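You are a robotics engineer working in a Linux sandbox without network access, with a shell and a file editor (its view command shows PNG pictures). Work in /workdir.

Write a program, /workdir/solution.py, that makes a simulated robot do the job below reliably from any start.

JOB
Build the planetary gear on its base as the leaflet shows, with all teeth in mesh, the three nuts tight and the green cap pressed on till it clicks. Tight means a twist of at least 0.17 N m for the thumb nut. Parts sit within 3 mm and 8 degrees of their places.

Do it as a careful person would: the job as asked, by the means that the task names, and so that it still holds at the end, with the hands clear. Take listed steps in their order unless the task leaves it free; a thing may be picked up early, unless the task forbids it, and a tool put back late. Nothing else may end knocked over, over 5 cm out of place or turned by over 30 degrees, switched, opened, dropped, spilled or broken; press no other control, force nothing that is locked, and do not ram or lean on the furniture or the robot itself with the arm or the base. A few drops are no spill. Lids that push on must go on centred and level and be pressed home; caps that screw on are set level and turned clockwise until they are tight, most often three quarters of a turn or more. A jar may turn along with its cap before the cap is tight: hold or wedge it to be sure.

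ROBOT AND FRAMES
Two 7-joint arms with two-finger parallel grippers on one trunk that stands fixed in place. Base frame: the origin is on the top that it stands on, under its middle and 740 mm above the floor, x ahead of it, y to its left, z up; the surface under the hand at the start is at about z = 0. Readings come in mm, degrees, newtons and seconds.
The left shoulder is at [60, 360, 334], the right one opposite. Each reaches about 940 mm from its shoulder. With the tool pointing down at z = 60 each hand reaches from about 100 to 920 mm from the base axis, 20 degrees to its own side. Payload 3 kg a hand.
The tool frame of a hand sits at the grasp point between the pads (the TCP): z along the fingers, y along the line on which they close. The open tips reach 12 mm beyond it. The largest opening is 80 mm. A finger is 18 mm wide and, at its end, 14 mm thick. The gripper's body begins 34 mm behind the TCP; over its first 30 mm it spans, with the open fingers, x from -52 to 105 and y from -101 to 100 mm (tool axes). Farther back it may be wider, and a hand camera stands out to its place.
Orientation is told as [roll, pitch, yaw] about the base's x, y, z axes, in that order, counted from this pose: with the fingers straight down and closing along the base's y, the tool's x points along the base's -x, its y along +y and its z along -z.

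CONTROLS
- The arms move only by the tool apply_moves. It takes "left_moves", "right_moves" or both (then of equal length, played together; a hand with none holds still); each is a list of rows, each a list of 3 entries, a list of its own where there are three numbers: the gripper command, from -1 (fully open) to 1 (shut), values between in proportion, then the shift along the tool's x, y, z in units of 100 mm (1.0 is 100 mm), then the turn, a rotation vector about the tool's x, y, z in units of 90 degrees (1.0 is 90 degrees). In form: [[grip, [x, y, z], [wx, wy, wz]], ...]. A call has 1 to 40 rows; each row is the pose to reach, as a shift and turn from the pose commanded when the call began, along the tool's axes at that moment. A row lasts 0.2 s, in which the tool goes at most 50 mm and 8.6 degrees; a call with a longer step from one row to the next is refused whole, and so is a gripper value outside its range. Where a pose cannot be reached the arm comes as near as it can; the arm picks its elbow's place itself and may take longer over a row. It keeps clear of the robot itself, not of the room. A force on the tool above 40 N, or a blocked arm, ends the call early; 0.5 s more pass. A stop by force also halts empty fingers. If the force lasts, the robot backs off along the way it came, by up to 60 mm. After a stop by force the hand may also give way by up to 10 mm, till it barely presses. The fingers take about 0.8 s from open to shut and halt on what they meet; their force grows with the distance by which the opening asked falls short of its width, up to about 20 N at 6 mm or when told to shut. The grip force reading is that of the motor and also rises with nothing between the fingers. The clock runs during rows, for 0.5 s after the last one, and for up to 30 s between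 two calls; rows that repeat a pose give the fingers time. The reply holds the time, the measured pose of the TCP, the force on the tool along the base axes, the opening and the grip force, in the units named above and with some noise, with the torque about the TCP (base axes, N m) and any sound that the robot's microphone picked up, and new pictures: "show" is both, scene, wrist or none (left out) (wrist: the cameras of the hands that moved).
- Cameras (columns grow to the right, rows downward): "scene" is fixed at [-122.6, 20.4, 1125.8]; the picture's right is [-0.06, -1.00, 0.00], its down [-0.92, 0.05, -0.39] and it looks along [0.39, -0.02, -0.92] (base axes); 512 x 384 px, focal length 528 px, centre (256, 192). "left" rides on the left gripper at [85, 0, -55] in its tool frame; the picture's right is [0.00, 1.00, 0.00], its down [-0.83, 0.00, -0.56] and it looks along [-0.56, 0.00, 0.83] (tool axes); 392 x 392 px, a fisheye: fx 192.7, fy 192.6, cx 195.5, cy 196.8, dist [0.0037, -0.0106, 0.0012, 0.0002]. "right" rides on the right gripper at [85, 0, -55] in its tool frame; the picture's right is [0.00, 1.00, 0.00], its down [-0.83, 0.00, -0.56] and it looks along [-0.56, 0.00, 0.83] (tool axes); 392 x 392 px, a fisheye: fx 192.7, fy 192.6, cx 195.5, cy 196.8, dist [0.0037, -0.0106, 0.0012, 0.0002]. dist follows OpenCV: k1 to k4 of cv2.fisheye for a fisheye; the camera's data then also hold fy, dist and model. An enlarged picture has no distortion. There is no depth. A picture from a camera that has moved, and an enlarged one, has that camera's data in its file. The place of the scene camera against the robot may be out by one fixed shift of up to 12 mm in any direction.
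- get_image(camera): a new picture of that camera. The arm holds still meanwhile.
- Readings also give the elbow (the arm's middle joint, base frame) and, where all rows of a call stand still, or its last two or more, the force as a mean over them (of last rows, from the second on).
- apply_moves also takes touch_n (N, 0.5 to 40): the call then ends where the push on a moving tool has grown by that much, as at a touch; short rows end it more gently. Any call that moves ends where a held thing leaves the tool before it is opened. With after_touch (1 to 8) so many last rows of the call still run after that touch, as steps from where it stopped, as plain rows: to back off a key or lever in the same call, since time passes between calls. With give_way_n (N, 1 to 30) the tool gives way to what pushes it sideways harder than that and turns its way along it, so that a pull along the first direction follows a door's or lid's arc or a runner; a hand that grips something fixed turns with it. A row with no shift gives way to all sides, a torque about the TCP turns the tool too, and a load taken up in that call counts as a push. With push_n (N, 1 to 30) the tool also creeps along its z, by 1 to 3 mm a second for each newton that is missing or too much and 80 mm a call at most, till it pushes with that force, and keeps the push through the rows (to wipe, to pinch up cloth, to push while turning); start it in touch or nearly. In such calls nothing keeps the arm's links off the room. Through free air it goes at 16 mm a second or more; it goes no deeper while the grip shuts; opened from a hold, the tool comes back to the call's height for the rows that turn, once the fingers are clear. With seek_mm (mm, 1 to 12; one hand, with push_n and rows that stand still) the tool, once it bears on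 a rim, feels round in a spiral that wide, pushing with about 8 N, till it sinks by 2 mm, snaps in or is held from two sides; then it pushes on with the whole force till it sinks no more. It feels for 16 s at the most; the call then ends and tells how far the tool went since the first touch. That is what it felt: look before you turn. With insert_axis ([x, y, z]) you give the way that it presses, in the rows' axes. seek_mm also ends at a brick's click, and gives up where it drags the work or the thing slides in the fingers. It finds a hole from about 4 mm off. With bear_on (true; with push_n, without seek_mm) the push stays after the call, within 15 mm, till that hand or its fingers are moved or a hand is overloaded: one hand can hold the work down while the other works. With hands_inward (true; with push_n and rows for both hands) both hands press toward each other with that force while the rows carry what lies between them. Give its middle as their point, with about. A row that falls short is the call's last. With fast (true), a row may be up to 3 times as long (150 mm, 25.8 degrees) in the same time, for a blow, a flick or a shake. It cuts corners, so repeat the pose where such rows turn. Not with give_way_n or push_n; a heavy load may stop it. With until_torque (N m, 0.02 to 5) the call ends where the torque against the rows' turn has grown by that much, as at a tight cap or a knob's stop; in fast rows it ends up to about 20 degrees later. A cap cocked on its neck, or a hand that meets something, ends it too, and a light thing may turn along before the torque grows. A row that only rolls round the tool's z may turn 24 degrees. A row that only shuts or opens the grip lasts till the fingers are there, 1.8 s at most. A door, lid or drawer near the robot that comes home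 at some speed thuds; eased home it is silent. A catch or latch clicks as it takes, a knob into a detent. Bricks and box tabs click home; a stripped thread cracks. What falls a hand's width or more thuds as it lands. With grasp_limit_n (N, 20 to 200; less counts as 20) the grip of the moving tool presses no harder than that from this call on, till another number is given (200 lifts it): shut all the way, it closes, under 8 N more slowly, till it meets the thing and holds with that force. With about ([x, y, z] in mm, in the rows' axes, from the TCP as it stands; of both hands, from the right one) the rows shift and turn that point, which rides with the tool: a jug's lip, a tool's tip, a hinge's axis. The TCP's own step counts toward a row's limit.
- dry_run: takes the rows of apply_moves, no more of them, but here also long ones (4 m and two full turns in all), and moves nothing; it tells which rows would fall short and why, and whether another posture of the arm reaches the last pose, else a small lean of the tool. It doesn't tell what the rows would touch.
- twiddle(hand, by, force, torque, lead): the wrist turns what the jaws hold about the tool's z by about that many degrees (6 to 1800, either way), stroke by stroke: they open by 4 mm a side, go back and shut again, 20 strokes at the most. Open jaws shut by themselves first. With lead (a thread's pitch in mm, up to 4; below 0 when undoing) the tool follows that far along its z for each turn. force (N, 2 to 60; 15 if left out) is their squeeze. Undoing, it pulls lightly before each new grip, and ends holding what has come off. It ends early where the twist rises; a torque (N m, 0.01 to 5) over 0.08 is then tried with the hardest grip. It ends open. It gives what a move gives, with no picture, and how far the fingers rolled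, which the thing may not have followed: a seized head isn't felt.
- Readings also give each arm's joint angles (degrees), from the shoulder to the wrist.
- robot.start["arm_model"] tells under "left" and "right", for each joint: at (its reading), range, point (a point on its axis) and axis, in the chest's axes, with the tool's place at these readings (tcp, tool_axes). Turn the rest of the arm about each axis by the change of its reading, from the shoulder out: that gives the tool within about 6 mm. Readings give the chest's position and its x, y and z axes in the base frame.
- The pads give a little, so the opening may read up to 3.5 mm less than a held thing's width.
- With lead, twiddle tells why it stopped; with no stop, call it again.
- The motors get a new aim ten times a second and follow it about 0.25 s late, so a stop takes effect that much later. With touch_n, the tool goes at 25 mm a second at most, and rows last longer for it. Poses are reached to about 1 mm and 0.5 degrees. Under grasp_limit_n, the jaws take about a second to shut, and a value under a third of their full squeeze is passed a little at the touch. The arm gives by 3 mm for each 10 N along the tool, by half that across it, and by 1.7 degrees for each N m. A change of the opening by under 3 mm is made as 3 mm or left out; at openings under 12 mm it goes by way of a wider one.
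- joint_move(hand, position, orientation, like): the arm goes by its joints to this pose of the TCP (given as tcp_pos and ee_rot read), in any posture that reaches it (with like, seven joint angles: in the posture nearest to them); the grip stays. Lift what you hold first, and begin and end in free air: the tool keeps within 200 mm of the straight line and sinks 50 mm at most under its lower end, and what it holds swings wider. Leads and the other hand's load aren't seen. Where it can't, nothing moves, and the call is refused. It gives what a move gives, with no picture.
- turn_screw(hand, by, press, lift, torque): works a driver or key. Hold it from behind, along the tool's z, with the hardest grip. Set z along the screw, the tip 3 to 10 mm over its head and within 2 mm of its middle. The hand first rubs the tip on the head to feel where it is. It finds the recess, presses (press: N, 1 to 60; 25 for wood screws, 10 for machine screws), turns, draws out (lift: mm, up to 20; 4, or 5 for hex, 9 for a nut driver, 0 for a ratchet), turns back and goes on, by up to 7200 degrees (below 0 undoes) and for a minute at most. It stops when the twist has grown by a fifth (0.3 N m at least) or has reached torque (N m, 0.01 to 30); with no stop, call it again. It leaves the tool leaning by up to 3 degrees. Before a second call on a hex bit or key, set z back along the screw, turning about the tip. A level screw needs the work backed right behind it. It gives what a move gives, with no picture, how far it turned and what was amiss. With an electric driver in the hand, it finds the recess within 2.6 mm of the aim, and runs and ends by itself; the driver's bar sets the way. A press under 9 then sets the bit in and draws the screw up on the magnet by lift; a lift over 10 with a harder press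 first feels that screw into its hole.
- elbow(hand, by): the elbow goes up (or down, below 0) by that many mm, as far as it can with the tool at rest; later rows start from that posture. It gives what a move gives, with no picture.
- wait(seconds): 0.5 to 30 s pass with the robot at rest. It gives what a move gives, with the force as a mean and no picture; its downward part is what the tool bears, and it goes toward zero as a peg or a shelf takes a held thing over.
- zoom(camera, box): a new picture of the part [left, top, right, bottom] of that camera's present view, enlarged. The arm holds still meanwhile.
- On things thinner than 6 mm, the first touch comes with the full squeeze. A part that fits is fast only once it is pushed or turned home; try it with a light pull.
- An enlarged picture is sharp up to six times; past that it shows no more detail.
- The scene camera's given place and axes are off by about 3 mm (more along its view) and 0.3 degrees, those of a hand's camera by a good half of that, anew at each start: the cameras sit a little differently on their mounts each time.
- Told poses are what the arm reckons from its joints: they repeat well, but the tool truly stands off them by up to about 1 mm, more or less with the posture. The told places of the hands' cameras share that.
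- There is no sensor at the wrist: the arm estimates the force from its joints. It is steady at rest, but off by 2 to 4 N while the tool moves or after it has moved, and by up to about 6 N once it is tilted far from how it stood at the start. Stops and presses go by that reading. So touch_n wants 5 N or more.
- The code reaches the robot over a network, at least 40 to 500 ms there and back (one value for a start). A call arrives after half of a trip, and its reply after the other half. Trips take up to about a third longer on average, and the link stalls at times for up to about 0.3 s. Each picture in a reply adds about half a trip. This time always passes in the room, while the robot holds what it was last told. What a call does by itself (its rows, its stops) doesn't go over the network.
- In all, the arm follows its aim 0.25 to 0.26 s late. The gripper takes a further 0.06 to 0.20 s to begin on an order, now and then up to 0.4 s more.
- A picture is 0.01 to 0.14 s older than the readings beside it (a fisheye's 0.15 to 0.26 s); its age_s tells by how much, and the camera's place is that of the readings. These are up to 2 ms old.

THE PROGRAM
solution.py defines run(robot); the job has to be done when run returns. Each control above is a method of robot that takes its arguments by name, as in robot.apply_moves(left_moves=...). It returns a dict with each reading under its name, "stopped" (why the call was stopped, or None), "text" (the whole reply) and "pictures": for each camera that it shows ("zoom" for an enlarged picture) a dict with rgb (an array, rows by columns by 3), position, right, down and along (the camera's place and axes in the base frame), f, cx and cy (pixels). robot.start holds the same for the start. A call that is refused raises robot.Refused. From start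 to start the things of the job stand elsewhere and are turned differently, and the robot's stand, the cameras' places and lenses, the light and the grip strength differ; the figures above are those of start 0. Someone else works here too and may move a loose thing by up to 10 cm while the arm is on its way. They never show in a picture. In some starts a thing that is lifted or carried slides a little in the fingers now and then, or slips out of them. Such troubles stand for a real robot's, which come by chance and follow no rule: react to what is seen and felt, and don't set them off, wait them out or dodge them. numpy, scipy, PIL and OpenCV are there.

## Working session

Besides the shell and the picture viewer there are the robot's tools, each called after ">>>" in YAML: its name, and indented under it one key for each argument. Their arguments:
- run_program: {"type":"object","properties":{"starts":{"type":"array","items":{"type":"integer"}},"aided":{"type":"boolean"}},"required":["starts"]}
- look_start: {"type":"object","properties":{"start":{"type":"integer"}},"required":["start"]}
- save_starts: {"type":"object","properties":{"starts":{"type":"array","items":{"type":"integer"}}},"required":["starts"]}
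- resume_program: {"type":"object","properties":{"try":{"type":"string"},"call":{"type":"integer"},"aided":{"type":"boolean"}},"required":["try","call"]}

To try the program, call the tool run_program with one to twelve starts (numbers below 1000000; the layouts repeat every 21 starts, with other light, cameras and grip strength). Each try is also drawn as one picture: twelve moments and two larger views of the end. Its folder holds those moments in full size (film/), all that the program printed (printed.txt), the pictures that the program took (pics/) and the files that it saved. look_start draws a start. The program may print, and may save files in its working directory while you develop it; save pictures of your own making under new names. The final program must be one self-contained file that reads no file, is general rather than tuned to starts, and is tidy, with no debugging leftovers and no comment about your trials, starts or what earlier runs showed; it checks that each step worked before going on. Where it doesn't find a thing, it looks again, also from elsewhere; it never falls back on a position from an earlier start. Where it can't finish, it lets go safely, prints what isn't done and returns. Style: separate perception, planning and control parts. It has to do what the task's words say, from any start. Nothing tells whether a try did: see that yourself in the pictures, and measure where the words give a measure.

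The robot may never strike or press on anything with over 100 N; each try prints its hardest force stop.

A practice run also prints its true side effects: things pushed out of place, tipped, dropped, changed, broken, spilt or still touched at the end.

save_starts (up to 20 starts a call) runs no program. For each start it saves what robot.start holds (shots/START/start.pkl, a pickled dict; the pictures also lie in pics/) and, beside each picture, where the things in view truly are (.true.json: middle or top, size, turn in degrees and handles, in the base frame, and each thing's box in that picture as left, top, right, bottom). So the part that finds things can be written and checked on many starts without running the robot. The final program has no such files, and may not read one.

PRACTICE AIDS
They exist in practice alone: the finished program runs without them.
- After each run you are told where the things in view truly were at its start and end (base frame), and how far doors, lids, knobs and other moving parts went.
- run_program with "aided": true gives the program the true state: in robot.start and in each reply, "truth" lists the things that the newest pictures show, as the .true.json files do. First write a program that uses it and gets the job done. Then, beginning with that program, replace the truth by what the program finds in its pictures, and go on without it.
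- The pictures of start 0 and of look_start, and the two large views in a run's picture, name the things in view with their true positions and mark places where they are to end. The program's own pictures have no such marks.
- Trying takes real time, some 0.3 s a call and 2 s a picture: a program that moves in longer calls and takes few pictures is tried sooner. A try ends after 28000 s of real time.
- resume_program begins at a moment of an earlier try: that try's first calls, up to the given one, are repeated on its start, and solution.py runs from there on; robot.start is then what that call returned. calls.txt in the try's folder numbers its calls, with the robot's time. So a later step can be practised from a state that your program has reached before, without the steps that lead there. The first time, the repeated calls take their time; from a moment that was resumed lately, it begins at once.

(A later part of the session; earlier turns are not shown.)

```bash
cd /workdir/dev; cat p0*.py p1*.py
```

```text
"""Builds the two-stage planetary gear of the leaflet with two arms.

Parts: geometry (models of the parts and of the hand), perception (finding the
parts and fitting their models to the hand cameras' pictures), planning (where
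each part belongs, how to hold it), control (moving the arms), and the job.
Lengths are in mm, angles in degrees, forces in N.
"""
import copy
import itertools
import math
from functools import cached_property, partial

import cv2
import numpy as np
from scipy.spatial.transform import Rotation


# =============================================================================
# Geometry
# =============================================================================

UPRIGHT = np.array([0.0, 0.0, 1.0])


def rotation(vector):
    return Rotation.from_rotvec(vector, degrees=True).as_matrix()


def about_z(angle):
    return rotation([0.0, 0.0, angle])


def polar(radius, angle):
    return radius * np.array([math.cos(math.radians(angle)), math.sin(math.radians(angle)), 0.0])


def bearing(vector):
    return math.degrees(math.atan2(vector[1], vector[0]))


def wrap(angle, period=360.0):
    return (angle + period / 2) % period - period / 2


def norm(vector):
    return float(np.linalg.norm(vector))


def thinned(rows, most):
    return rows[np.unique(np.linspace(0, len(rows) - 1, most).astype(int))] if len(rows) else rows


class Pose:
    """A rigid placement: rotation matrix R and position p."""

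    def __init__(self, R, p):
        self.R, self.p = np.array(R, float), np.array(p, float)

    @staticmethod
    def upright(p, yaw=0.0):
        return Pose(about_z(yaw), p)

    def __matmul__(self, other):
        return Pose(self.R @ other.R, self.R @ other.p + self.p)

    def inverse(self):
        return Pose(self.R.T, -self.R.T @ self.p)

    def apply(self, points):
        return np.asarray(points, float) @ self.R.T + self.p

    def toward(self, other, share):
        """The pose that share of the way to the other."""
        turn = Rotation.from_matrix(other.R @ self.R.T).as_rotvec(degrees=True)
        return Pose(rotation(turn * share) @ self.R, self.p + (other.p - self.p) * share)

    def apart(self, other):
        """Distance and angle to the other pose."""
        return norm(other.p - self.p), math.degrees(Rotation.from_matrix(other.R @ self.R.T).magnitude())

    def shifted(self, shift):
        return Pose(self.R, self.p + shift)

    def raised(self, height):
        return self.shifted([0.0, 0.0, height])

    def turned(self, angle, centre=None):
        """Turned about the vertical through centre (default: its own position)."""
        centre = self.p if centre is None else centre
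        return Pose(about_z(angle) @ self.R, centre + about_z(angle) @ (self.p - centre))

    @property
    def yaw(self):
        return math.degrees(math.atan2(self.R[1, 0] - self.R[0, 1], self.R[0, 0] + self.R[1, 1]))

    @property
    def tilt(self):
        return math.degrees(math.acos(np.clip(self.R[2, 2], -1, 1)))


def circle(radius, centre=(0.0, 0.0), count=None):
    count = count or 4 * max(6, round(radius * 1.1))
    angles = np.arange(count) * 2 * np.pi / count
    return np.stack([np.cos(angles), np.sin(angles)], 1) * radius + np.asarray(centre)[:2]


def repeated(points, count):
    """The points, then their copies turned about the origin."""
    return np.vstack([np.asarray(points, float) @ about_z(360 * k / count)[:2, :2].T for k in range(count)])


def hexagon(across_flats):
    return repeated([[across_flats / 2, across_flats / math.sqrt(12)]], 6)


def rectangle(x0, x1, y0, y1):
    return np.array([[x0, y0], [x1, y0], [x1, y1], [x0, y1]], float)


def toothed(flank, count):
    """Gear outline with a tooth on the x axis; flank lists (radius, half width) from root to tip."""
    return repeated([(r, -w) for r, w in flank] + [(r, w) for r, w in flank[::-1]], count)


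class Prism:
    """Upright prism from z0 to z1 with bevelled rims; the outline and the holes run counter-clockwise."""

    CELL = 0.2

    def __init__(self, outline, z0, z1, holes=(), bevel=0.0, seen=True):
        self.loops = [outline] + [hole[::-1] for hole in holes]
        self.z0, self.z1, self.bevel, self.seen = z0, z1, bevel, seen
        self.corner = outline.min(0) - 2 * self.CELL
        self.mask = np.zeros(np.ceil(np.ptp(outline, axis=0) / self.CELL).astype(int)[::-1] + 5, np.uint8)
        cv2.fillPoly(self.mask, [np.round((loop - self.corner) / self.CELL * 16).astype(np.int32)
                                 for loop in self.loops], 1, shift=4)
        self.middle = (outline.min(0) + outline.max(0)) / 2
        self.reach = np.linalg.norm(outline - self.middle, axis=1).max()

    def covers(self, xy):
        cell = np.round((xy - self.corner) / self.CELL).astype(int)
        rows, columns = self.mask.shape
        return self.mask[np.clip(cell[..., 1], 0, rows - 1), np.clip(cell[..., 0], 0, columns - 1)] > 0

    def contains(self, points):
        return self.covers(points[:, :2]) & (points[:, 2] > self.z0) & (points[:, 2] < self.z1)

    def hides(self, points, eye):
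        """Which of the points this prism hides from the eye."""
        rays = eye - points
        rise = np.where(np.abs(rays[:, 2]) < 1e-6, 1e-6, rays[:, 2])
        ends = np.sort(np.clip((np.array([[self.z0], [self.z1]]) - points[:, 2]) / rise, 0, 1), axis=0)
        first, last = (points[:, :2] + rays[:, :2] * end[:, None] for end in ends)
        lengths = np.linalg.norm(last - first, axis=1)
        near = (ends[1] > ends[0]) & (np.linalg.norm((first + last) / 2 - self.middle, axis=1)
                                      < self.reach + lengths / 2)
        hidden = np.zeros(len(points), bool)
        if near.any():
            steps = np.linspace(0, 1, int(np.clip(lengths[near].max() / 0.8, 3, 60)))[:, None, None]
            hidden[near] = self.covers(first[near] + (last - first)[near] * steps).any(0)
        return hidden


class Shape:
    """A solid made of prisms, with sample points along its edges."""

    GAP = 0.45

    def __init__(self, prisms, spacing=1.5):
        self.prisms, self.spacing = prisms, spacing
        rims = [self._rim(prism, loop, top) for prism in prisms if prism.seen
                for loop in prism.loops for top in (True, False)]
        self.rims = np.concatenate(rims, axis=1) if rims else np.zeros((5, 0, 3))
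        self.radius = max(np.linalg.norm(prism.loops[0], axis=1).max() for prism in prisms)
        self.height = max(prism.z1 for prism in prisms)

    def contains(self, points):
        return np.any([prism.contains(points) for prism in self.prisms], axis=0)

    def covers(self, xy):
        return np.any([prism.covers(xy) for prism in self.prisms], axis=0)

    @cached_property
    def surface(self):
        """Points on the solid's tops and sides, for keeping the hand off it."""
        points = []
        for prism in self.prisms:
            step = min(max(4.0, prism.reach / 12), 12.0)
            span = np.arange(-prism.reach, prism.reach, step)
            top = np.stack(np.meshgrid(span, span), -1).reshape(-1, 2) + prism.middle
            rim = np.vstack([np.linspace(a, b, math.ceil(norm(b - a) / step), endpoint=False)
                             for loop in prism.loops for a, b in zip(loop, np.roll(loop, -1, axis=0))])
            heights = np.linspace(prism.z0, prism.z1, 2 + int((prism.z1 - prism.z0) / 20))
            layers = [(top[prism.covers(top)], prism.z1)] + [(rim, z) for z in heights]
            points += [np.c_[xy, np.full(len(xy), z)] for xy, z in layers]
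        return np.vstack(points)

    @cached_property
    def core(self):
        """Some points inside the solid."""
        span = np.linspace(-self.radius, self.radius, 21)
        points = np.array(list(itertools.product(np.arange(1.0, self.height, 2.0), span, span)))[:, ::-1]
        return thinned(points[self.contains(points)], 40)

    def _rim(self, prism, loop, top):
        """Along one level edge: points, tangents, probes (points just outside), and the bevel's
        depth along the normals of the wall and of the flat."""
        sides = np.roll(loop, -1, axis=0) - loop
        lengths = np.linalg.norm(sides, axis=1)
        counts = np.maximum(np.round(lengths / self.spacing), 1).astype(int)
        side = np.repeat(np.arange(len(loop)), counts)
        along = np.concatenate([(np.arange(n) + 0.5) / n for n in counts])[:, None]
        points = np.c_[loop[side] + sides[side] * along, np.full(len(side), prism.z1 if top else prism.z0)]
        tangents = np.c_[sides[side] / lengths[side, None], np.zeros(len(side))]
        wall, flat = np.cross(tangents, UPRIGHT), np.tile(UPRIGHT if top else -UPRIGHT, (len(side), 1))
        beside, across, beyond = (self.contains(points + self.GAP * step) for step in (wall - flat, wall + flat, flat - wall))
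        real = ~beside & (across == beyond) & ~(across & top)
        bevel = prism.bevel * ~across[:, None]
        return np.array([points, tangents, points + self.GAP * (wall + UPRIGHT), bevel * wall, bevel * flat])[:, real]

    def _rims_from(self, eye):
        """A bevelled rim shows as the bevel's outer edge; where it faces the eye it is vague, and counts less."""
        points, tangents, probes, wall, flat = self.rims
        sees_wall, sees_flat, sees_bevel = (((eye - points) * normal).sum(1) > 0 for normal in (wall, flat, wall + flat))
        vague = sees_wall & sees_flat
        share = np.where(vague, 0.5, sees_flat == sees_bevel)[:, None]
        rims = np.array([points - share * flat - (1 - share) * wall, tangents, probes])
        return rims[:, ~vague | (np.arange(len(vague)) % 4 == 0)]

    def edges(self, eye):
        """The rims, and the upright edges that are outlines as seen from the eye."""
        found = [self._rims_from(eye)]
        for prism in self.prisms:
            for loop in prism.loops if prism.seen and prism.z1 - prism.z0 > 2 * self.spacing else ():
                sides = np.roll(loop, -1, axis=0) - loop
                normals = sides[:, ::-1] * [1, -1] / np.linalg.norm(sides, axis=1)[:, None]
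                facing = ((eye[:2] - loop) * normals).sum(1) > 0
                before = np.roll(normals, 1, axis=0)
                turning = (facing != np.roll(facing, 1)) & ((before * sides).sum(1) < 0)
                outward = (normals + before)[turning]
                outward *= self.GAP / np.linalg.norm(outward, axis=1)[:, None]
                heights = np.arange(prism.z0 + self.spacing, prism.z1 - self.spacing / 2, self.spacing)
                points = np.c_[np.tile(loop[turning], (len(heights), 1)), np.repeat(heights, turning.sum())]
                probes = points + np.c_[np.tile(outward, (len(heights), 1)), np.zeros(len(points))]
                upright = np.array([points, np.tile([0.0, 0.0, 1.0], (len(points), 1)), probes])
                found.append(upright[:, ~self.contains(probes)])
        return np.concatenate(found, axis=1)


class Body:
    """A shape at a pose."""

    def __init__(self, shape, pose):
        self.shape, self.pose = shape, pose

    def hides(self, points, eye):
        inverse = self.pose.inverse()
        points, eye = inverse.apply(points), inverse.apply(eye)
        hidden = np.zeros(len(points), bool)
        for prism in self.shape.prisms:
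            hidden |= prism.hides(points, eye)
        return hidden

    @property
    def surface(self):
        return self.pose.apply(self.shape.surface)


def thrice(make):
    return [make(angle) for angle in (0, 120, 240)]


# Every part stands on z = 0 of its own frame, with a tooth, arm, lug or flat on its x axis.
PIN_CIRCLE, POST_CIRCLE = 36.0, 74.0
PLATE_TOP, POST_TOP, STAGE_HEIGHT = 12.0, 88.0, 25.0
BASE_FEET = 2.25
GEAR = [Prism(circle(14.5, count=48), 0.0, 10.0),
        Prism(toothed([(13.5, 2.0), (17.5, 2.3), (20.35, 1.03)], 12), 1.2, 8.8),
        Prism(toothed([(13.5, 1.2), (19.9, 0.3)], 12), 0.2, 9.8, seen=False)]


def carrier_outline():
    corner = [(39 + 6 * math.sin(a), -2 - 6 * math.cos(a)) for a in np.linspace(0, np.pi / 2, 5)]
    hub = [polar(14.1, angle)[:2] for angle in np.linspace(34.6, 85.4, 6)]
    return repeated(corner + [(x, -y) for x, y in corner[::-1]] + hub, 3)


def lug(angle, height):
    centre = polar(POST_CIRCLE, angle)
    return Prism(circle(9.5, centre), 0.0, height, [circle(3.55, centre)], 0.5)


def post(angle):
    centre = polar(POST_CIRCLE, angle)
    return [Prism(circle(2.92, centre), PLATE_TOP, 70.5), Prism(circle(3.1, centre), 70.5, POST_TOP, bevel=1.0)]


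SHAPES = {
    "base": Shape([Prism(rectangle(-80.1, 98.1, -89.9, 89.9), 0.0, PLATE_TOP, bevel=1.0),
                   Prism(circle(7.4), PLATE_TOP, 25.8, bevel=1.0)] + sum(thrice(post), [])
                  + [Prism(circle(5.0, (x, y), 16), PLATE_TOP, 14.1) for x in (-68.3, 86.2) for y in (-78, 78)], 2.0),
    "bush": Shape([Prism(circle(14.0), 0.0, 9.0, [circle(7.8)], 0.6)]),
    "carrier": Shape([Prism(carrier_outline(), 0.0, 5.0, [hexagon(15.5)])]
                     + thrice(lambda a: Prism(circle(4.0, polar(PIN_CIRCLE, a)), 5.0, 22.0, bevel=2.0))),
    "ring": Shape([Prism(circle(66.05, count=144), 15.0, 25.0, [circle(57.2, count=144)]),
                   Prism(circle(60.0), 16.0, 23.8, [toothed([(52.0, 3.15), (58.0, 1.3)], 36) @ about_z(5)[:2, :2].T])]
                  + thrice(lambda a: lug(a, 25.0)), 2.5),
    "planet": Shape(GEAR + [Prism(circle(9.0), 10.0, 18.0, [circle(4.3)], 0.6)]),
    "sun": Shape(GEAR + [Prism(circle(12.0), 10.0, 19.8, bevel=0.6), Prism(hexagon(15.0), 19.8, 24.9, bevel=0.4)]),
    "bridge": Shape([Prism(circle(22.0), 10.2, 15.0, [circle(14.2)])]
                    + thrice(lambda a: Prism(rectangle(17, 68, -8.05, 8.05) @ about_z(a)[:2, :2].T, 10.2, 15.0))
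                    + thrice(lambda a: lug(a, 15.0)), 2.0),
    "nut": Shape([Prism(circle(12.25), 4.0, 13.2, [circle(3.45)], 0.5), Prism(circle(7.5), 0.0, 4.0, [circle(3.45)])]),
    "wheel": Shape([Prism(circle(25.85), 16.0, 28.0, [circle(7.65)], 0.5), Prism(circle(13.8), 0.0, 16.0)]),
    "cap": Shape([Prism(circle(10.8), 5.3, 15.3, bevel=0.8), Prism(circle(6.7), 0.0, 5.3)], 1.0),
}
LEAFLET = Shape([Prism(rectangle(0, 302, -211, 211), -3.0, 0.0, seen=False)])
LEAFLET_LEAN = Pose(rotation([0, -60, 0]), [0, 0, 4])
COLUMN = Shape([Prism(circle(80.0, count=32), 0.0, 330.0, seen=False)])
COUNT = {"bush": 1, "carrier": 2, "ring": 2, "planet": 6, "sun": 2, "bridge": 1, "nut": 3, "wheel": 1, "cap": 1}
PERIOD = {"carrier": 120, "ring": 120, "bridge": 120, "planet": 30, "sun": 60, "wheel": 20}    # others are round


class Part(Body):
    def __init__(self, kind, pose):
        super().__init__(SHAPES[kind], pose)
        self.kind = kind
        self.doubtful = False    # whether it may have tumbled since it was last seen

    @property
    def middle(self):
        return self.pose.apply(self.shape.height / 2 * UPRIGHT)

    @property
    def upright(self):
        return self.pose.tilt < 1.0

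    @property
    def astray(self):
        """Whether it does not simply stand on the table."""
        return not self.upright or self.pose.p[2] > 1.0


# The hand, in its tool frame (z along the fingers).
TIP = 12.0
DOWN = np.diag([-1.0, 1.0, -1.0])


def hand_boxes(opening):
    """Boxes (x0, x1, y0, y1, lowest z) that enclose the hand; each runs on up to the wrist."""
    half = opening / 2
    boxes = [(-20, 20, -102, 102, -34), (-52, -26, -17, 17, -38), (70, 106, -12, 12, -44),
             (20, 72, -5, 5, -66), (-55, 55, -55, 55, -98)]
    for side in (-1, 1):
        boxes += [(-9, 9, *sorted((side * half, side * (half + 14.5))), TIP),
                  (-12, 12, *sorted((side * half, side * (half + 27))), -8)]
    return np.array(boxes, float)


def finger_body(tool, opening):
    """The fingers and the palm, as things that block the hand camera's view."""
    half = opening / 2
    prisms = [Prism(rectangle(-20, 20, -102, 102), -60, -32, seen=False)]
    for side in (-1, 1):
        prisms += [Prism(rectangle(-10, 10, *sorted((side * (half - 0.7), side * (half + 15)))), -10, TIP, seen=False),
                   Prism(rectangle(-13, 13, *sorted((side * (half + 1), side * (half + 28)))), -32, -3, seen=False)]
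    return Body(Shape(prisms), tool)


class PadOutline:
    """The edges of the wide open pads that the hand camera sees, as (y, z) ends in the plane x = 9."""

    SEGMENTS = [((49.3, 8.0), (49.3, -3.5)), ((48.0, -6.3), (41.0, -12.5)),
                ((41.5, 9.7), (48.0, 9.7)), ((34.5, -14.3), (38.0, -14.3))]
    prisms = ()

    def edges(self, eye):
        points, tangents = [], []
        for (first, last), side in itertools.product(self.SEGMENTS, (-1, 1)):
            first, last = (np.array([9.0, side * y, z]) for y, z in (first, last))
            count = round(norm(last - first) / 0.7)
            points.append(np.linspace(first, last, count))
            tangents.append(np.tile((last - first) / norm(last - first), (count, 1)))
        return np.array([np.vstack(points), np.vstack(tangents), np.vstack(points)])
```

```bash
cd /workdir/dev; cat p2*.py p3*.py
```

```text
# =============================================================================
# Perception: pictures and model fitting
# =============================================================================

def sample(image, pixels, *layers):
    """The image at the pixels; of a stack of images, the given layers."""
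    rows, columns = (np.clip((pixels[..., 1 - axis] + 0.5).astype(int), 0, image.shape[axis - 2] - 1) for axis in (0, 1))
    return image[(*layers, rows, columns)]


def widened(image, radius):
    return cv2.dilate(image, cv2.getStructuringElement(cv2.MORPH_ELLIPSE, (2 * round(radius) + 1,) * 2))


class View:
    """A picture with its camera: pose (columns: right, down, along), lens, and the bodies right in front of it."""

    BINS = 12
    FISHEYE_RIM = 1.05
    OPPONENTS = np.array([[0.33, 0.33, 0.33], [0.7, -0.7, 0.0], [0.35, 0.35, -0.7]], np.float32)

    def __init__(self, picture, pose, blockers=()):
        self.rgb, self.pose, self.blockers = picture["rgb"], pose, list(blockers)
        self.focal = np.array([picture["f"], picture.get("fy", picture["f"])])
        self.centre = np.array([picture["cx"], picture["cy"]]) - 0.5
        self.distortion = picture["dist"] if picture.get("model") == "fisheye" else None
        self.valid = np.ones(self.rgb.shape[:2], bool)
        if self.distortion is not None:
            rows, columns = np.indices(self.valid.shape)
            self.valid = np.hypot(columns - self.centre[0], rows - self.centre[1]) < self.FISHEYE_RIM * self.focal[0]

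    def project(self, points):
        local = (np.asarray(points, float) - self.pose.p) @ self.pose.R
        if self.distortion is None:
            return self.centre + self.focal * local[..., :2] / np.maximum(local[..., 2:], 1e-3)
        radius = np.maximum(np.linalg.norm(local[..., :2], axis=-1, keepdims=True), 1e-9)
        angle = np.arctan2(radius, local[..., 2:])
        bent = angle * (1 + sum(k * angle ** (2 * n + 2) for n, k in enumerate(self.distortion)))
        return self.centre + self.focal * local[..., :2] * bent / radius

    def shows(self, pixels, margin=3):
        size = np.array(self.rgb.shape[1::-1])
        return ((pixels >= margin) & (pixels <= size - 1 - margin)).all(-1) & sample(self.valid, pixels)

    def scale(self, point):
        """Pixels per mm around a point."""
        pixels = self.project(point + np.vstack([np.zeros(3), np.eye(3)]))
        return norm(pixels[1:] - pixels[0]) / math.sqrt(2)

    @cached_property
    def gradients(self):
        image = cv2.GaussianBlur(np.sqrt(self.rgb.astype(np.float32) + 25) @ self.OPPONENTS.T, (0, 0), 0.9)
        return [cv2.Scharr(image, cv2.CV_32F, *order, scale=25 / 32) for order in ((1, 0), (0, 1))]

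    @cached_property
    def faint(self):
        """Edge strength that just stands out from the picture's grain."""
        gx, gy = self.gradients
        strength = np.sqrt((gx ** 2 + gy ** 2).sum(-1))
        return 1.0 + 2.5 * float(np.percentile(strength[self.valid], 30))

    def edge_maps(self, slack, weights=None):
        """For each direction, how surely such an edge lies within slack pixels (0 to 1)."""
        gx, gy = self.gradients
        total = (gx ** 2 + gy ** 2).sum(-1) + 1e-6
        maps = []
        for angle, weight in zip(np.arange(self.BINS) * np.pi / self.BINS, weights or [1] * self.BINS):
            across = ((gx * math.cos(angle) + gy * math.sin(angle)) ** 2).sum(-1)
            strength = np.sqrt(across) * (across / total) ** 3
            sure = weight * strength / (strength + 2 * self.faint)
            if slack > 0.7:
                sure = (sure + widened(sure, slack)) / 2
            maps.append(np.pad((sure * self.valid)[1:-1, 1:-1], 1))
        return np.array(maps)

    def edge_strength(self, pixels, normals):
        """Strength of the picture's edges across the normals, at pixels (rows) x (columns) x 2."""
        grid = pixels.astype(np.float32)
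        gx, gy = (cv2.remap(g, grid[..., 0], grid[..., 1], cv2.INTER_CUBIC) for g in self.gradients)
        across = ((gx * normals[:, None, :1] + gy * normals[:, None, 1:]) ** 2).sum(-1)
        return np.sqrt(across) * across / ((gx ** 2 + gy ** 2).sum(-1) + 1e-6)

    def bins(self, normals):
        """Which of the edge maps holds edges with these normals."""
        return np.round(np.arctan2(normals[:, 1], normals[:, 0]) / np.pi * self.BINS).astype(int) % self.BINS

    def trace(self, points, tangents):
        """Pixels of edge points, and the edges' normals in the picture."""
        pixels = self.project(points)
        along = self.project(points + 0.1 * tangents) - pixels
        return pixels, along[:, ::-1] * [1, -1] / np.maximum(np.linalg.norm(along, axis=1), 1e-9)[:, None]


def visible_edges(view, body, others=(), everywhere=False):
    """Points and tangents, in the body's frame, of the edges that the view shows (or would, were it wider)."""
    eye = view.pose.p
    points, tangents, probes = body.shape.edges(body.pose.inverse().apply(eye))
    probes = body.pose.apply(probes)
    rays = (probes - eye) / np.linalg.norm(probes - eye, axis=1)[:, None]
    seen = np.abs((rays * (tangents @ body.pose.R.T)).sum(1)) < 0.993
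    if not everywhere:
        seen &= view.shows(view.project(probes))
    for blocker in [body, *view.blockers] + [other for other in others if other is not body]:
        seen[seen] = ~blocker.hides(probes[seen], eye)
    return points[seen], tangents[seen]


def edge_offsets(view, pixels, normals, reach):
    """For each pixel, the offset along its normal to the likeliest edge, and that edge's strength."""
    offsets = np.arange(-math.ceil(2 * reach) - 1, math.ceil(2 * reach) + 2) / 2
    strength = view.edge_strength(pixels[:, None] + normals[:, None] * offsets[:, None], normals)
    before, middle, after = strength[:, :-2], strength[:, 1:-1], strength[:, 2:]
    merit = np.sqrt(middle) * ((middle >= before) & (middle > after)) * np.exp(-(offsets[1:-1] / reach) ** 2)
    best = np.arange(len(pixels)), merit.argmax(1)
    fraction = (before - after)[best] / np.minimum(2 * (before - 2 * middle + after)[best], -1e-6)
    return offsets[1:-1][best[1]] + np.clip(fraction, -0.5, 0.5) / 2, middle[best] * (merit[best] > 0)


def search(view, bodies, others, shifts, turns, slack, points=500, everywhere=False):
    """Moves the bodies together by that turn (about the first one) and shift at which their edges
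    fall best on the picture's. slack (mm) is how far an edge may be off. Returns the score, 0 to 1."""
    starts = [body.pose for body in bodies]
    centre = starts[0].p
    maps = view.edge_maps(slack * view.scale(centre))
    best = (0.0, starts)
    for turn in turns:
        poses = [Pose(turn @ start.R, centre + turn @ (start.p - centre)) for start in starts]
        for body, pose in zip(bodies, poses):
            body.pose = pose
        edges = [visible_edges(view, body, list(bodies) + list(others), everywhere) for body in bodies]
        spots = np.vstack([pose.apply(p) for pose, (p, _) in zip(poses, edges)])
        tangents = np.vstack([t @ pose.R.T for pose, (_, t) in zip(poses, edges)])
        if len(spots) < 12:
            continue
        every = slice(None, None, 1 + len(spots) // points)
        pixels, normals = view.trace(spots[every], tangents[every])
        slopes = np.stack([view.project(spots[every] + step) - pixels for step in np.eye(3)], 1)
        scores = sum(sample(maps[direction], pixel + shifts @ slope)
                     for direction, pixel, slope in zip(view.bins(normals), pixels, slopes)) / len(pixels)
        if scores.max() > best[0]:
            best = (float(scores.max()), [pose.shifted(shifts[scores.argmax()]) for pose in poses])
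    for body, pose in zip(bodies, best[1]):
        body.pose = pose
    return best[0]


def grid(step, *spans):
    """Shifts on a grid; each span is a vector, covered in both directions."""
    axes = [np.outer(np.linspace(-1, 1, 2 * math.ceil(norm(span) / step) + 1), span) for span in spans]
    return np.array([sum(parts) for parts in itertools.product(*axes)])


def turns_about(axis, span, step):
    return [rotation(np.asarray(axis) * angle) for angle in np.arange(-span, span + step / 2, step)]


class Freedom:
    """A small motion that some bodies may have made together, away from where they are expected.
    spread: standard deviations of the shifts along and the turns about the frame's axes."""

    def __init__(self, bodies, spread, frame):
        self.bodies, self.frame = bodies, frame
        self.spread = np.maximum(np.array(spread, float), 1e-3)
        self.amount = np.zeros(6)

    def slopes(self, points):
        """Motion of the points for each unit of the six amounts."""
        axes = self.frame.R.T[:, None]
        return np.concatenate([np.broadcast_to(axes, (3, len(points), 3)),
                               np.cross(axes, points - self.frame.p) * np.pi / 180])

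    def advance(self, step):
        self.amount += step
        motion = self.frame @ Pose(rotation(step[3:]), step[:3]) @ self.frame.inverse()
        for body in self.bodies:
            body.pose = motion @ body.pose
        self.frame = self.frame.shifted(self.frame.R @ step[:3])


def refine(views, freedoms, others=(), reaches=(1.6, 1.2, 0.9, 0.7, 0.5, 0.5, 0.5)):
    """Fits the bodies of the freedoms to the pictures' edges, looking within reaches (mm) of them.
    Returns, for each body, the share of its visible edges that the pictures bear out."""
    bodies = list({id(body): body for freedom in freedoms for body in freedom.bodies}.values())
    prior = np.concatenate([freedom.spread ** -2 for freedom in freedoms])
    for stage, reach in enumerate(reaches):
        if stage % 3 == 0:
            edges = [(view, body, *visible_edges(view, body, bodies + list(others))) for view in views for body in bodies]
        matrix = np.diag(prior)
        pull = -prior * np.concatenate([freedom.amount for freedom in freedoms])
        borne_out = {body: [] for body in bodies}
        for view, body, points, tangents in edges:
            if len(points) < 8:
                continue
            points = body.pose.apply(points)
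            pixels, normals = view.trace(points, tangents @ body.pose.R.T)
            scale = view.scale(points.mean(0))
            window = max(reach * scale, 1.0 + reach)
            offsets, strength = edge_offsets(view, pixels, normals, window)
            noise = max(0.3, 0.1 * scale) * math.sqrt(max(1.0, len(points) / 80))
            weights = (np.clip(strength / view.faint - 0.5, 0, 3) / 3
                       / (1 + (offsets / (0.6 * window)) ** 2) ** 2 / noise ** 2)
            gain = np.stack([((view.project(points + 0.1 * step) - pixels) * normals).sum(1) * 10
                             for step in np.eye(3)], 1)
            slopes = np.concatenate([(freedom.slopes(points) * gain).sum(-1) * (body in freedom.bodies)
                                     for freedom in freedoms])
            matrix += slopes * weights @ slopes.T
            pull += slopes @ (weights * offsets)
            borne_out[body] += list((strength > view.faint) & (np.abs(offsets) < max(0.9, 0.4 * scale)))
        for freedom, step in zip(freedoms, np.linalg.solve(matrix, pull).reshape(-1, 6)):
            freedom.advance(step)
    return {body: float(np.mean(shown or [0.0])) for body, shown in borne_out.items()}


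# =============================================================================
# Perception: finding things on the table
# =============================================================================

PAINT = {    # hue from, hue to, least saturation, relative to the grey of the table
    "ring": (195, 250, 0.22), "bridge": (10, 30, 0.55), "planet": (31, 58, 0.42), "sun": (-18, 11, 0.42),
    "cap": (95, 175, 0.28), "nut": (33, 58, 0.4), "bush": (12, 34, 0.3)}
SEARCH_ORDER = ("ring", "bridge", "wheel", "planet", "sun", "cap", "nut", "bush", "carrier")
LEAST_SCORE = {"planet": 0.78, "carrier": 0.3}
TABLE_HALF_WIDTH = 595.0


def level_grid(span, step):
    return grid(step, [span, 0, 0], [0, span, 0])


class Colours:
    """A picture's hue, saturation and value, relative to the grey of those pixels that are marked as plain."""

    def __init__(self, rgb, plain):
        smooth = cv2.GaussianBlur(rgb.astype(np.float32), (0, 0), 0.8)
        grey = np.median(smooth[plain], axis=0) + 1e-3
        self.hue, self.saturation, self.value = cv2.split(cv2.cvtColor(smooth / grey, cv2.COLOR_RGB2HSV))

    def painted(self, kind):
        """Where the picture has the kind's colour; the wheel and the leaflet are white."""
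        if kind not in PAINT:
            return (self.value > 1.35) & (self.saturation < 0.25)
        first, last, least = PAINT[kind]
        return ((self.hue - first) % 360 < last - first) & (self.saturation > least) & (self.value > 0.4)


class Overhead(View):
    """A hand camera's picture, redrawn as if the camera looked straight down at the table."""

    CELL = 2.0

    def __init__(self, view, blockers):
        eye = view.pose.p
        reach = 1.35 * eye[2]
        xs = np.arange(max(60, eye[0] - reach), min(700, eye[0] + reach), self.CELL)
        ys = np.arange(eye[1] - reach, eye[1] + reach, self.CELL)
        self.floor = np.stack(np.broadcast_arrays(xs[:, None], ys, 0.0), -1)
        pixels = view.project(self.floor).astype(np.float32)
        picture = {"rgb": cv2.remap(view.rgb, pixels[..., 0], pixels[..., 1], cv2.INTER_CUBIC),
                   "f": eye[2] / self.CELL, "cx": (eye[1] - ys[0]) / self.CELL + 0.5,
                   "cy": (eye[0] - xs[0]) / self.CELL + 0.5}
        super().__init__(picture, Pose([[0, 1, 0], [1, 0, 0], [0, 0, -1]], eye))
        self.valid = view.shows(pixels)
        self.slant = np.linalg.norm(self.floor - eye, axis=-1) / eye[2]
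        for body in blockers + view.blockers:
            self.leave_out(body)
        self.painted = Colours(self.rgb, self.valid & (self.slant < 1.12)).painted

    def leave_out(self, body, margin=3):
        """Marks what a known body covers, and margin (cells) around it, as not to be searched."""
        hidden = body.hides(self.floor.reshape(-1, 3), self.pose.p).reshape(self.valid.shape)
        self.valid &= cv2.dilate(hidden.astype(np.uint8), np.ones((2 * margin + 1,) * 2, np.uint8)) == 0

    def by_colour(self, kind):
        """The patch of the kind's colour that is most like its footprint: (score, part)."""
        shape = SHAPES[kind]
        span = np.arange(-math.ceil(shape.radius / self.CELL) - 5, math.ceil(shape.radius / self.CELL) + 6)
        xy = np.stack(np.meshgrid(span, span), -1) * self.CELL * (1 - shape.height / self.pose.p[2])
        share = np.mean([shape.covers(xy @ about_z(angle)[:2, :2]) for angle in range(0, 120, 7)], axis=0)
        painted = self.painted(kind).astype(np.float32)
        match = (cv2.filter2D(painted * self.valid, -1, share / (share ** 2).sum())
                 - cv2.filter2D(painted, -1, (share == 0) / (share == 0).sum())) / self.slant ** 0.5
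        cell = np.unravel_index(match.argmax(), match.shape)
        middle = self.floor[cell] + (self.pose.p - self.floor[cell]) * 0.7 * shape.height / self.pose.p[2]
        return float(match[cell]), Part(kind, Pose.upright(middle * [1, 1, 0]))

    def by_outline(self, kind, turns):
        """The place where the kind's edges fall best on the picture's: (score, part)."""
        places = self.floor[::2, ::2][(self.valid & (self.slant < 1.45))[::2, ::2]]
        if not len(places):
            return 0.0, None
        part = Part(kind, Pose.upright(places[np.linalg.norm(places - self.pose.p, axis=1).argmin()]))
        search(self, [part], [], places - part.pose.p, turns, 2.5, points=160, everywhere=True)
        return self.settle(part, 4.0, turns_about(UPRIGHT, 6, 2)), part

    def settle(self, part, span, turns):
        return search(self, [part], [], level_grid(span, 1.0), turns, 0.0, everywhere=True)


def find_base(overheads):
    score, base = max((top.by_outline("base", turns_about(UPRIGHT, 12, 3)) for top in overheads),
                      key=lambda found: found[0])
    return Part("base", base.pose.raised(BASE_FEET)) if score > 0.3 else None


def find_leaflet(overheads):
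    """The leaflet's white board: bright just inside its foot and sides, and not just outside."""
    foot = [(0, y, 0) for y in range(-200, 201, 20)]
    sides = [(x, y, 0) for x in range(10, 130, 15) for y in (-211, 211)]
    inward = np.array([(6, 0, 0)] * len(foot) + [(0, -6 * np.sign(y), 0) for _, y, _ in sides])
    border = np.array(foot + sides)
    places = np.array(list(itertools.product(np.arange(400, 640, 4.0), np.arange(-360, 360, 5.0), [0.0])))
    best = (0.0, None)
    for yaw in np.arange(-15, 15.1, 1.5):
        pose = Pose.upright(np.zeros(3), yaw) @ LEAFLET_LEAN
        scores = np.zeros(len(places))
        for top, sign in itertools.product(overheads, (1, -1)):
            pixels = top.project(places[:, None] + pose.apply(border + sign * inward))
            scores += sign * sample(np.pad((top.painted("leaflet") & top.valid)[1:-1, 1:-1], 1), pixels).mean(1)
        if scores.max() > best[0]:
            best = (scores.max(), Body(LEAFLET, pose.shifted(places[scores.argmax()])))
    return best[1] if best[0] > 0.3 else None


def find_parts(overheads, base, known, wanted, strictness=1.0):
    """Up to wanted[kind] parts of each kind that lie around the base, other than the known bodies."""
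    parts, overheads = [], [copy.copy(top) for top in overheads]
    for top in overheads:
        top.valid = top.valid & (np.abs(top.floor[..., 1] - base.pose.p[1]) < TABLE_HALF_WIDTH)
        for body in known:
            top.leave_out(body, 4)
    for kind in SEARCH_ORDER:
        turns = turns_about(UPRIGHT, PERIOD.get(kind, 0) / 2, 5)
        if kind == "carrier":
            for top in overheads:
                top.leave_out(base, 1)
        for _ in range(wanted[kind]):
            sightings = [(*(top.by_outline(kind, turns[::2]) if kind == "carrier" else top.by_colour(kind)), top)
                         for top in overheads]
            score, part, top = max(sightings, key=lambda found: found[0])
            if score < strictness * LEAST_SCORE.get(kind, 0.45):
                break
            if kind != "carrier":
                top.settle(part, 10.0 if kind == "bridge" else 4.0, turns)
                if base.shape.covers(base.pose.inverse().apply(part.pose.p)[:2]):
                    part.pose = part.pose.shifted((top.pose.p - part.pose.p) * (BASE_FEET + PLATE_TOP) / top.pose.p[2])
            parts.append(part)
            for top in overheads:
                top.leave_out(part)
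    return parts


# =============================================================================
# Perception: close looks
# =============================================================================

SUN_HEXAGON = Shape(SHAPES["sun"].prisms[-1:], 0.8)


def tell_hexagon(view, sun, others):
    """A sun's teeth repeat twice as often as the flats of its hexagon: picks the turn that fits those."""
    top = Body(SUN_HEXAGON, sun.pose)
    search(view, [top], others, level_grid(0.3, 0.3), [np.eye(3), rotation(30 * sun.pose.R[:, 2])], 0.0)
    sun.pose = Pose(top.pose.R, sun.pose.p)


def tell_facets(view, wheel):
    """Turns the wheel's model so that one of the 18 faint ridges on its rim lies on its x axis."""
    angles = np.radians(np.arange(0, 360, 2.0))
    outward = np.c_[np.cos(angles), np.sin(angles), 0 * angles] @ wheel.pose.R.T
    rim = wheel.pose.raised(wheel.shape.height - 0.5).p + wheel.shape.radius * outward
    pixels, normals = view.trace(rim, np.cross(UPRIGHT, outward))
    gain = ((view.project(rim + outward) - pixels) * normals).sum(1)
    offsets, strength = edge_offsets(view, pixels, normals, 0.6 * view.scale(wheel.pose.p))
    usable = (((view.pose.p - rim) * outward).sum(1) < 0) & (strength > view.faint)
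    wave = (np.clip(offsets / gain, -0.4, 0.4) * np.exp(18j * angles))[usable].sum()
    wheel.pose = wheel.pose.turned(np.angle(wave, deg=True) / 18)


def locate_loose(view, part, others):
    """Fits a part that lies flat, near where it is thought to be. Returns its support, 0 to 1."""
    turns = {"planet": (15, 3), "sun": (15, 3), "carrier": (15, 3), "ring": (8, 1), "bridge": (8, 1)}
    search(view, [part], others, level_grid(12.0, 1.0), turns_about(UPRIGHT, *turns.get(part.kind, (0, 1))), 0.6)
    turn = 3.0 if part.kind in turns else 0.0
    height = part.pose.p[2]
    support = refine([view], [Freedom([part], [2, 2, 0.5, 0.1, 0.1, turn], part.pose)], others)[part]
    part.pose = Pose.upright([*part.pose.p[:2], height], part.pose.yaw)
    if part.kind == "sun":
        tell_hexagon(view, part, others)
    if part.kind == "wheel":
        tell_facets(view, part)
    return support


def locate_gear(view, base, built, others, doubt=2.5):
    """Fits the base with what is built on it; doubt (mm) tells how far off it may be. Returns the supports."""
    bodies = [base] + list(built)
    search(view, bodies, others, level_grid(doubt, 0.7), turns_about(UPRIGHT, 2.0 * (doubt > 4), 1.0), 0.4)
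    whole = Freedom(bodies, [1.5, 1.5, 0.2, 0.06, 0.06, 0.6], base.pose.raised(40))
    each = [Freedom([part], play_of(part.kind), part.pose) for part in built]
    return refine([view], [whole] + each, others)


def play_of(kind):
    """How far a part in the gear may have shifted and turned since it was last seen."""
    turn = {"ring": 0.2, "bridge": 0.2, "carrier": 1.0, "planet": 2.0, "sun": 2.0}.get(kind, 0.0)
    return [0.3, 0.3, 0.1, 0.1, 0.1, turn]


def height_of_nut(view, nut, bridge):
    """How far the nut, which is on one of the posts, stands above the bridge."""
    seats = [bridge.pose.apply(polar(POST_CIRCLE, angle) + bridge.shape.height * UPRIGHT) for angle in (0, 120, 240)]
    seat = min(seats, key=lambda seat: norm(seat - nut.pose.p))
    nut.pose = Pose.upright(seat)
    search(view, [nut], [], grid(0.3, 9 * UPRIGHT, 1.5 * view.pose.R[:, 0]), [np.eye(3)], 0.3)
    return nut.pose.p[2] - seat[2]


def locate_held(view, part, tool):
    """Fits the part in the fingers. Returns its support, and whether it has slid or swung in them."""
    expected = part.pose
    twist = {"planet": 9, "sun": 3, "carrier": 4, "ring": 3, "bridge": 2}.get(part.kind, 0)
    twists = turns_about(UPRIGHT, twist, max(twist / 3, 0.1))
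    sag = 1.0 if part.shape.radius > 40 else 0.15
    along, across, down = tool.R.T

    search(view, [part], [], grid(0.5, 1.5 * down, 0.5 * across), twists, 0.3)
    firm = refine([view], [Freedom([part], [0.4, 0.3, 0.7, sag, sag, twist], tool)])[part]
    still, part.pose = part.pose, expected
    swings = [swing @ turn for swing in turns_about(across, 18, 3) for turn in twists[::3]]
    search(view, [part], [], grid(1.0, 10 * along, 8 * down, 1.0 * across), swings, 0.6)
    free = refine([view], [Freedom([part], [3.0, 0.5, 3.0, 1.5, 3.0, twist], tool)])[part]

    far = part.pose.apart(expected)[0] > 3.0 or part.pose.tilt - still.tilt > 2.5
    if free > firm + (0.04 if far else 0.12):
        return free, True
    part.pose = still
    return firm, False


# =============================================================================
# Perception: parts that have fallen
# =============================================================================

STEEPEST = {"bush": 90, "carrier": 50, "ring": 40, "bridge": 40}    # others may lie on their heads


class Ground:
    """The height of the upright bodies around a place; thin pins and posts are left out."""

    CELL = 1.5

    def __init__(self, bodies, centre, reach):
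        span = np.arange(-reach, reach, self.CELL)
        places = np.stack([*np.meshgrid(span + centre[0], span + centre[1]), np.zeros((len(span),) * 2)], -1)
        heights = np.zeros(places.shape[:2], np.float32)
        for body in bodies:
            for prism in body.shape.prisms if body.pose.tilt < 1.0 else ():
                covered = prism.covers(body.pose.inverse().apply(places)[..., :2])
                heights[covered] = np.maximum(heights[covered], body.pose.p[2] + prism.z1)
        self.corner, self.heights = places[0, 0, :2], cv2.erode(heights, np.ones((5, 5), np.uint8))

    def rest(self, points, places):
        """For each place, the shift that takes the points there and lets them lie on the ground."""
        under = sample(self.heights, (places[:, None, :2] + points[:, :2] - self.corner) / self.CELL)
        return np.c_[places[:, :2], (under - points[:, 2]).max(1)]

    def gap(self, body):
        return -self.rest(body.pose.apply(body.shape.rims[0]), np.zeros((1, 3)))[0, 2]


def attitudes(kind, step):
    """Rotations, about step degrees apart, that cover the ways in which a part of the kind may lie."""
    period = {"planet": 30, "sun": 30, "wheel": 1}.get(kind, PERIOD.get(kind, 1))
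    for tilt in np.arange(0, STEEPEST.get(kind, 180) + 1, step):
        headings = np.linspace(0, 360, max(1, round(360 * math.sin(math.radians(tilt)) / step)), endpoint=False)
        for heading, yaw in itertools.product(headings, np.arange(0, period, step)):
            yield rotation(polar(tilt, heading)) @ about_z(yaw)


class Clues:
    """The edges and the paint in a picture that may be a fallen part's; what the other bodies explain counts less."""

    def __init__(self, view, part, others, slack):
        self.view, scale = view, view.scale(part.middle)
        explained = np.zeros((view.BINS, *view.valid.shape), np.float32)
        lookalikes = np.zeros(view.valid.shape, np.float32)
        for body in others:
            points, tangents = visible_edges(view, body, others)
            pixels, normals = view.trace(body.pose.apply(points), tangents @ body.pose.R.T)
            columns, rows = np.clip(np.round(pixels), 0, len(lookalikes) - 1).astype(int).T
            for turn in (-1, 0, 1):
                explained[(view.bins(normals) + turn) % view.BINS, rows, columns] = 1
            if {part.kind, getattr(body, "kind", "")} <= {"planet", "nut"} and len(pixels):
                cv2.fillConvexPoly(lookalikes, cv2.convexHull(np.c_[columns, rows].astype(np.int32)), 1)
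        self.edges = view.edge_maps(slack * scale, [1 - 0.7 * widened(layer, 1.3 * scale) for layer in explained])
        dullness = view.rgb.min(-1) / (view.rgb.max(-1) + 1.0)
        painted = Colours(view.rgb, dullness >= np.percentile(dullness, 75)).painted(part.kind)
        self.paint = (painted if part.kind in PAINT else view.valid) * (1 - 0.5 * lookalikes)

    def scores(self, body, shifts):
        """How well the body would fit after each of the shifts."""
        view = self.view
        points, tangents = (thinned(rows, 100) for rows in visible_edges(view, body, everywhere=True))
        directions = view.bins(view.trace(body.pose.apply(points), tangents @ body.pose.R.T)[1])
        pixels = view.project(shifts[:, None] + body.pose.apply(np.vstack([points, body.shape.core])))
        on_edges = sample(self.edges, pixels[:, :len(points)], directions).sum(1) / max(len(points), 40)
        return on_edges * (0.5 + sample(self.paint, pixels[:, len(points):]).mean(1))

    def colour(self, part):
        return sample(self.paint, self.view.project(part.pose.apply(part.shape.core))).mean()


def resting_poses(clues, part, ground, places):
    """For each attitude, the likeliest pose at which the part rests with its middle over one of the places."""
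    rims = thinned(part.shape.rims[0], 100)
    for attitude in attitudes(part.kind, 15 if part.shape.radius < 30 else 10):
        lying = Pose(attitude, -attitude @ (part.shape.height / 2 * UPRIGHT))
        shifts = ground.rest(lying.apply(rims), places)
        body = Body(part.shape, lying.shifted(shifts.mean(0)))
        scores = sum(picture.scores(body, shifts - shifts.mean(0)) for picture in clues)
        yield scores.max(), lying.shifted(shifts[scores.argmax()])


def locate_fallen(views, part, others, span):
    """Fits a part that may lie anyhow, on anything, within span of where it is thought to be. Returns its support."""
    ground = Ground(others, part.middle, span + part.shape.radius + 30)
    step = 1.2 + math.sqrt(span * part.shape.radius) / 25
    places = part.middle + np.array([shift for shift in level_grid(span, step) if norm(shift) <= span])
    clues = [Clues(view, part, others, step / 2 + part.shape.radius / 30) for view in views]
    fits = []
    for _, part.pose in sorted(resting_poses(clues, part, ground, places), key=lambda found: -found[0])[:24]:
        free = Freedom([part], [3, 3, 2, 8, 8, 8], Pose.upright(part.middle))
        support = refine(views, [free], others, (3.0, 2.5, 2.0, 1.6, 1.2, 0.9, 0.7, 0.5, 0.5))[part]
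        support *= min(1.0, 0.45 + max(picture.colour(part) for picture in clues))
        shown = sum(len(visible_edges(view, part, others)[0]) for view in views)
        afloat = np.clip(abs(ground.gap(part)) - 1.0, 0, 5)
        fits.append(((support - 0.35 - 0.03 * afloat) * shown ** 0.5, support, part.pose))
    _, support, part.pose = max(fits, key=lambda fit: fit[0])
    if part.pose.tilt < min(5.0, 120 / part.shape.radius):
        part.pose = Pose.upright(part.middle - part.shape.height / 2 * UPRIGHT, part.pose.yaw)
        if abs(ground.gap(part)) < 2.5:
            part.pose = part.pose.raised(-ground.gap(part))
    if part.kind == "sun":
        tell_hexagon(views[0], part, others)
    twins = [other for other in others if getattr(other, "kind", "") == part.kind]
    return 0.0 if any(norm(twin.middle - part.middle) < 8 for twin in twins) else support
```

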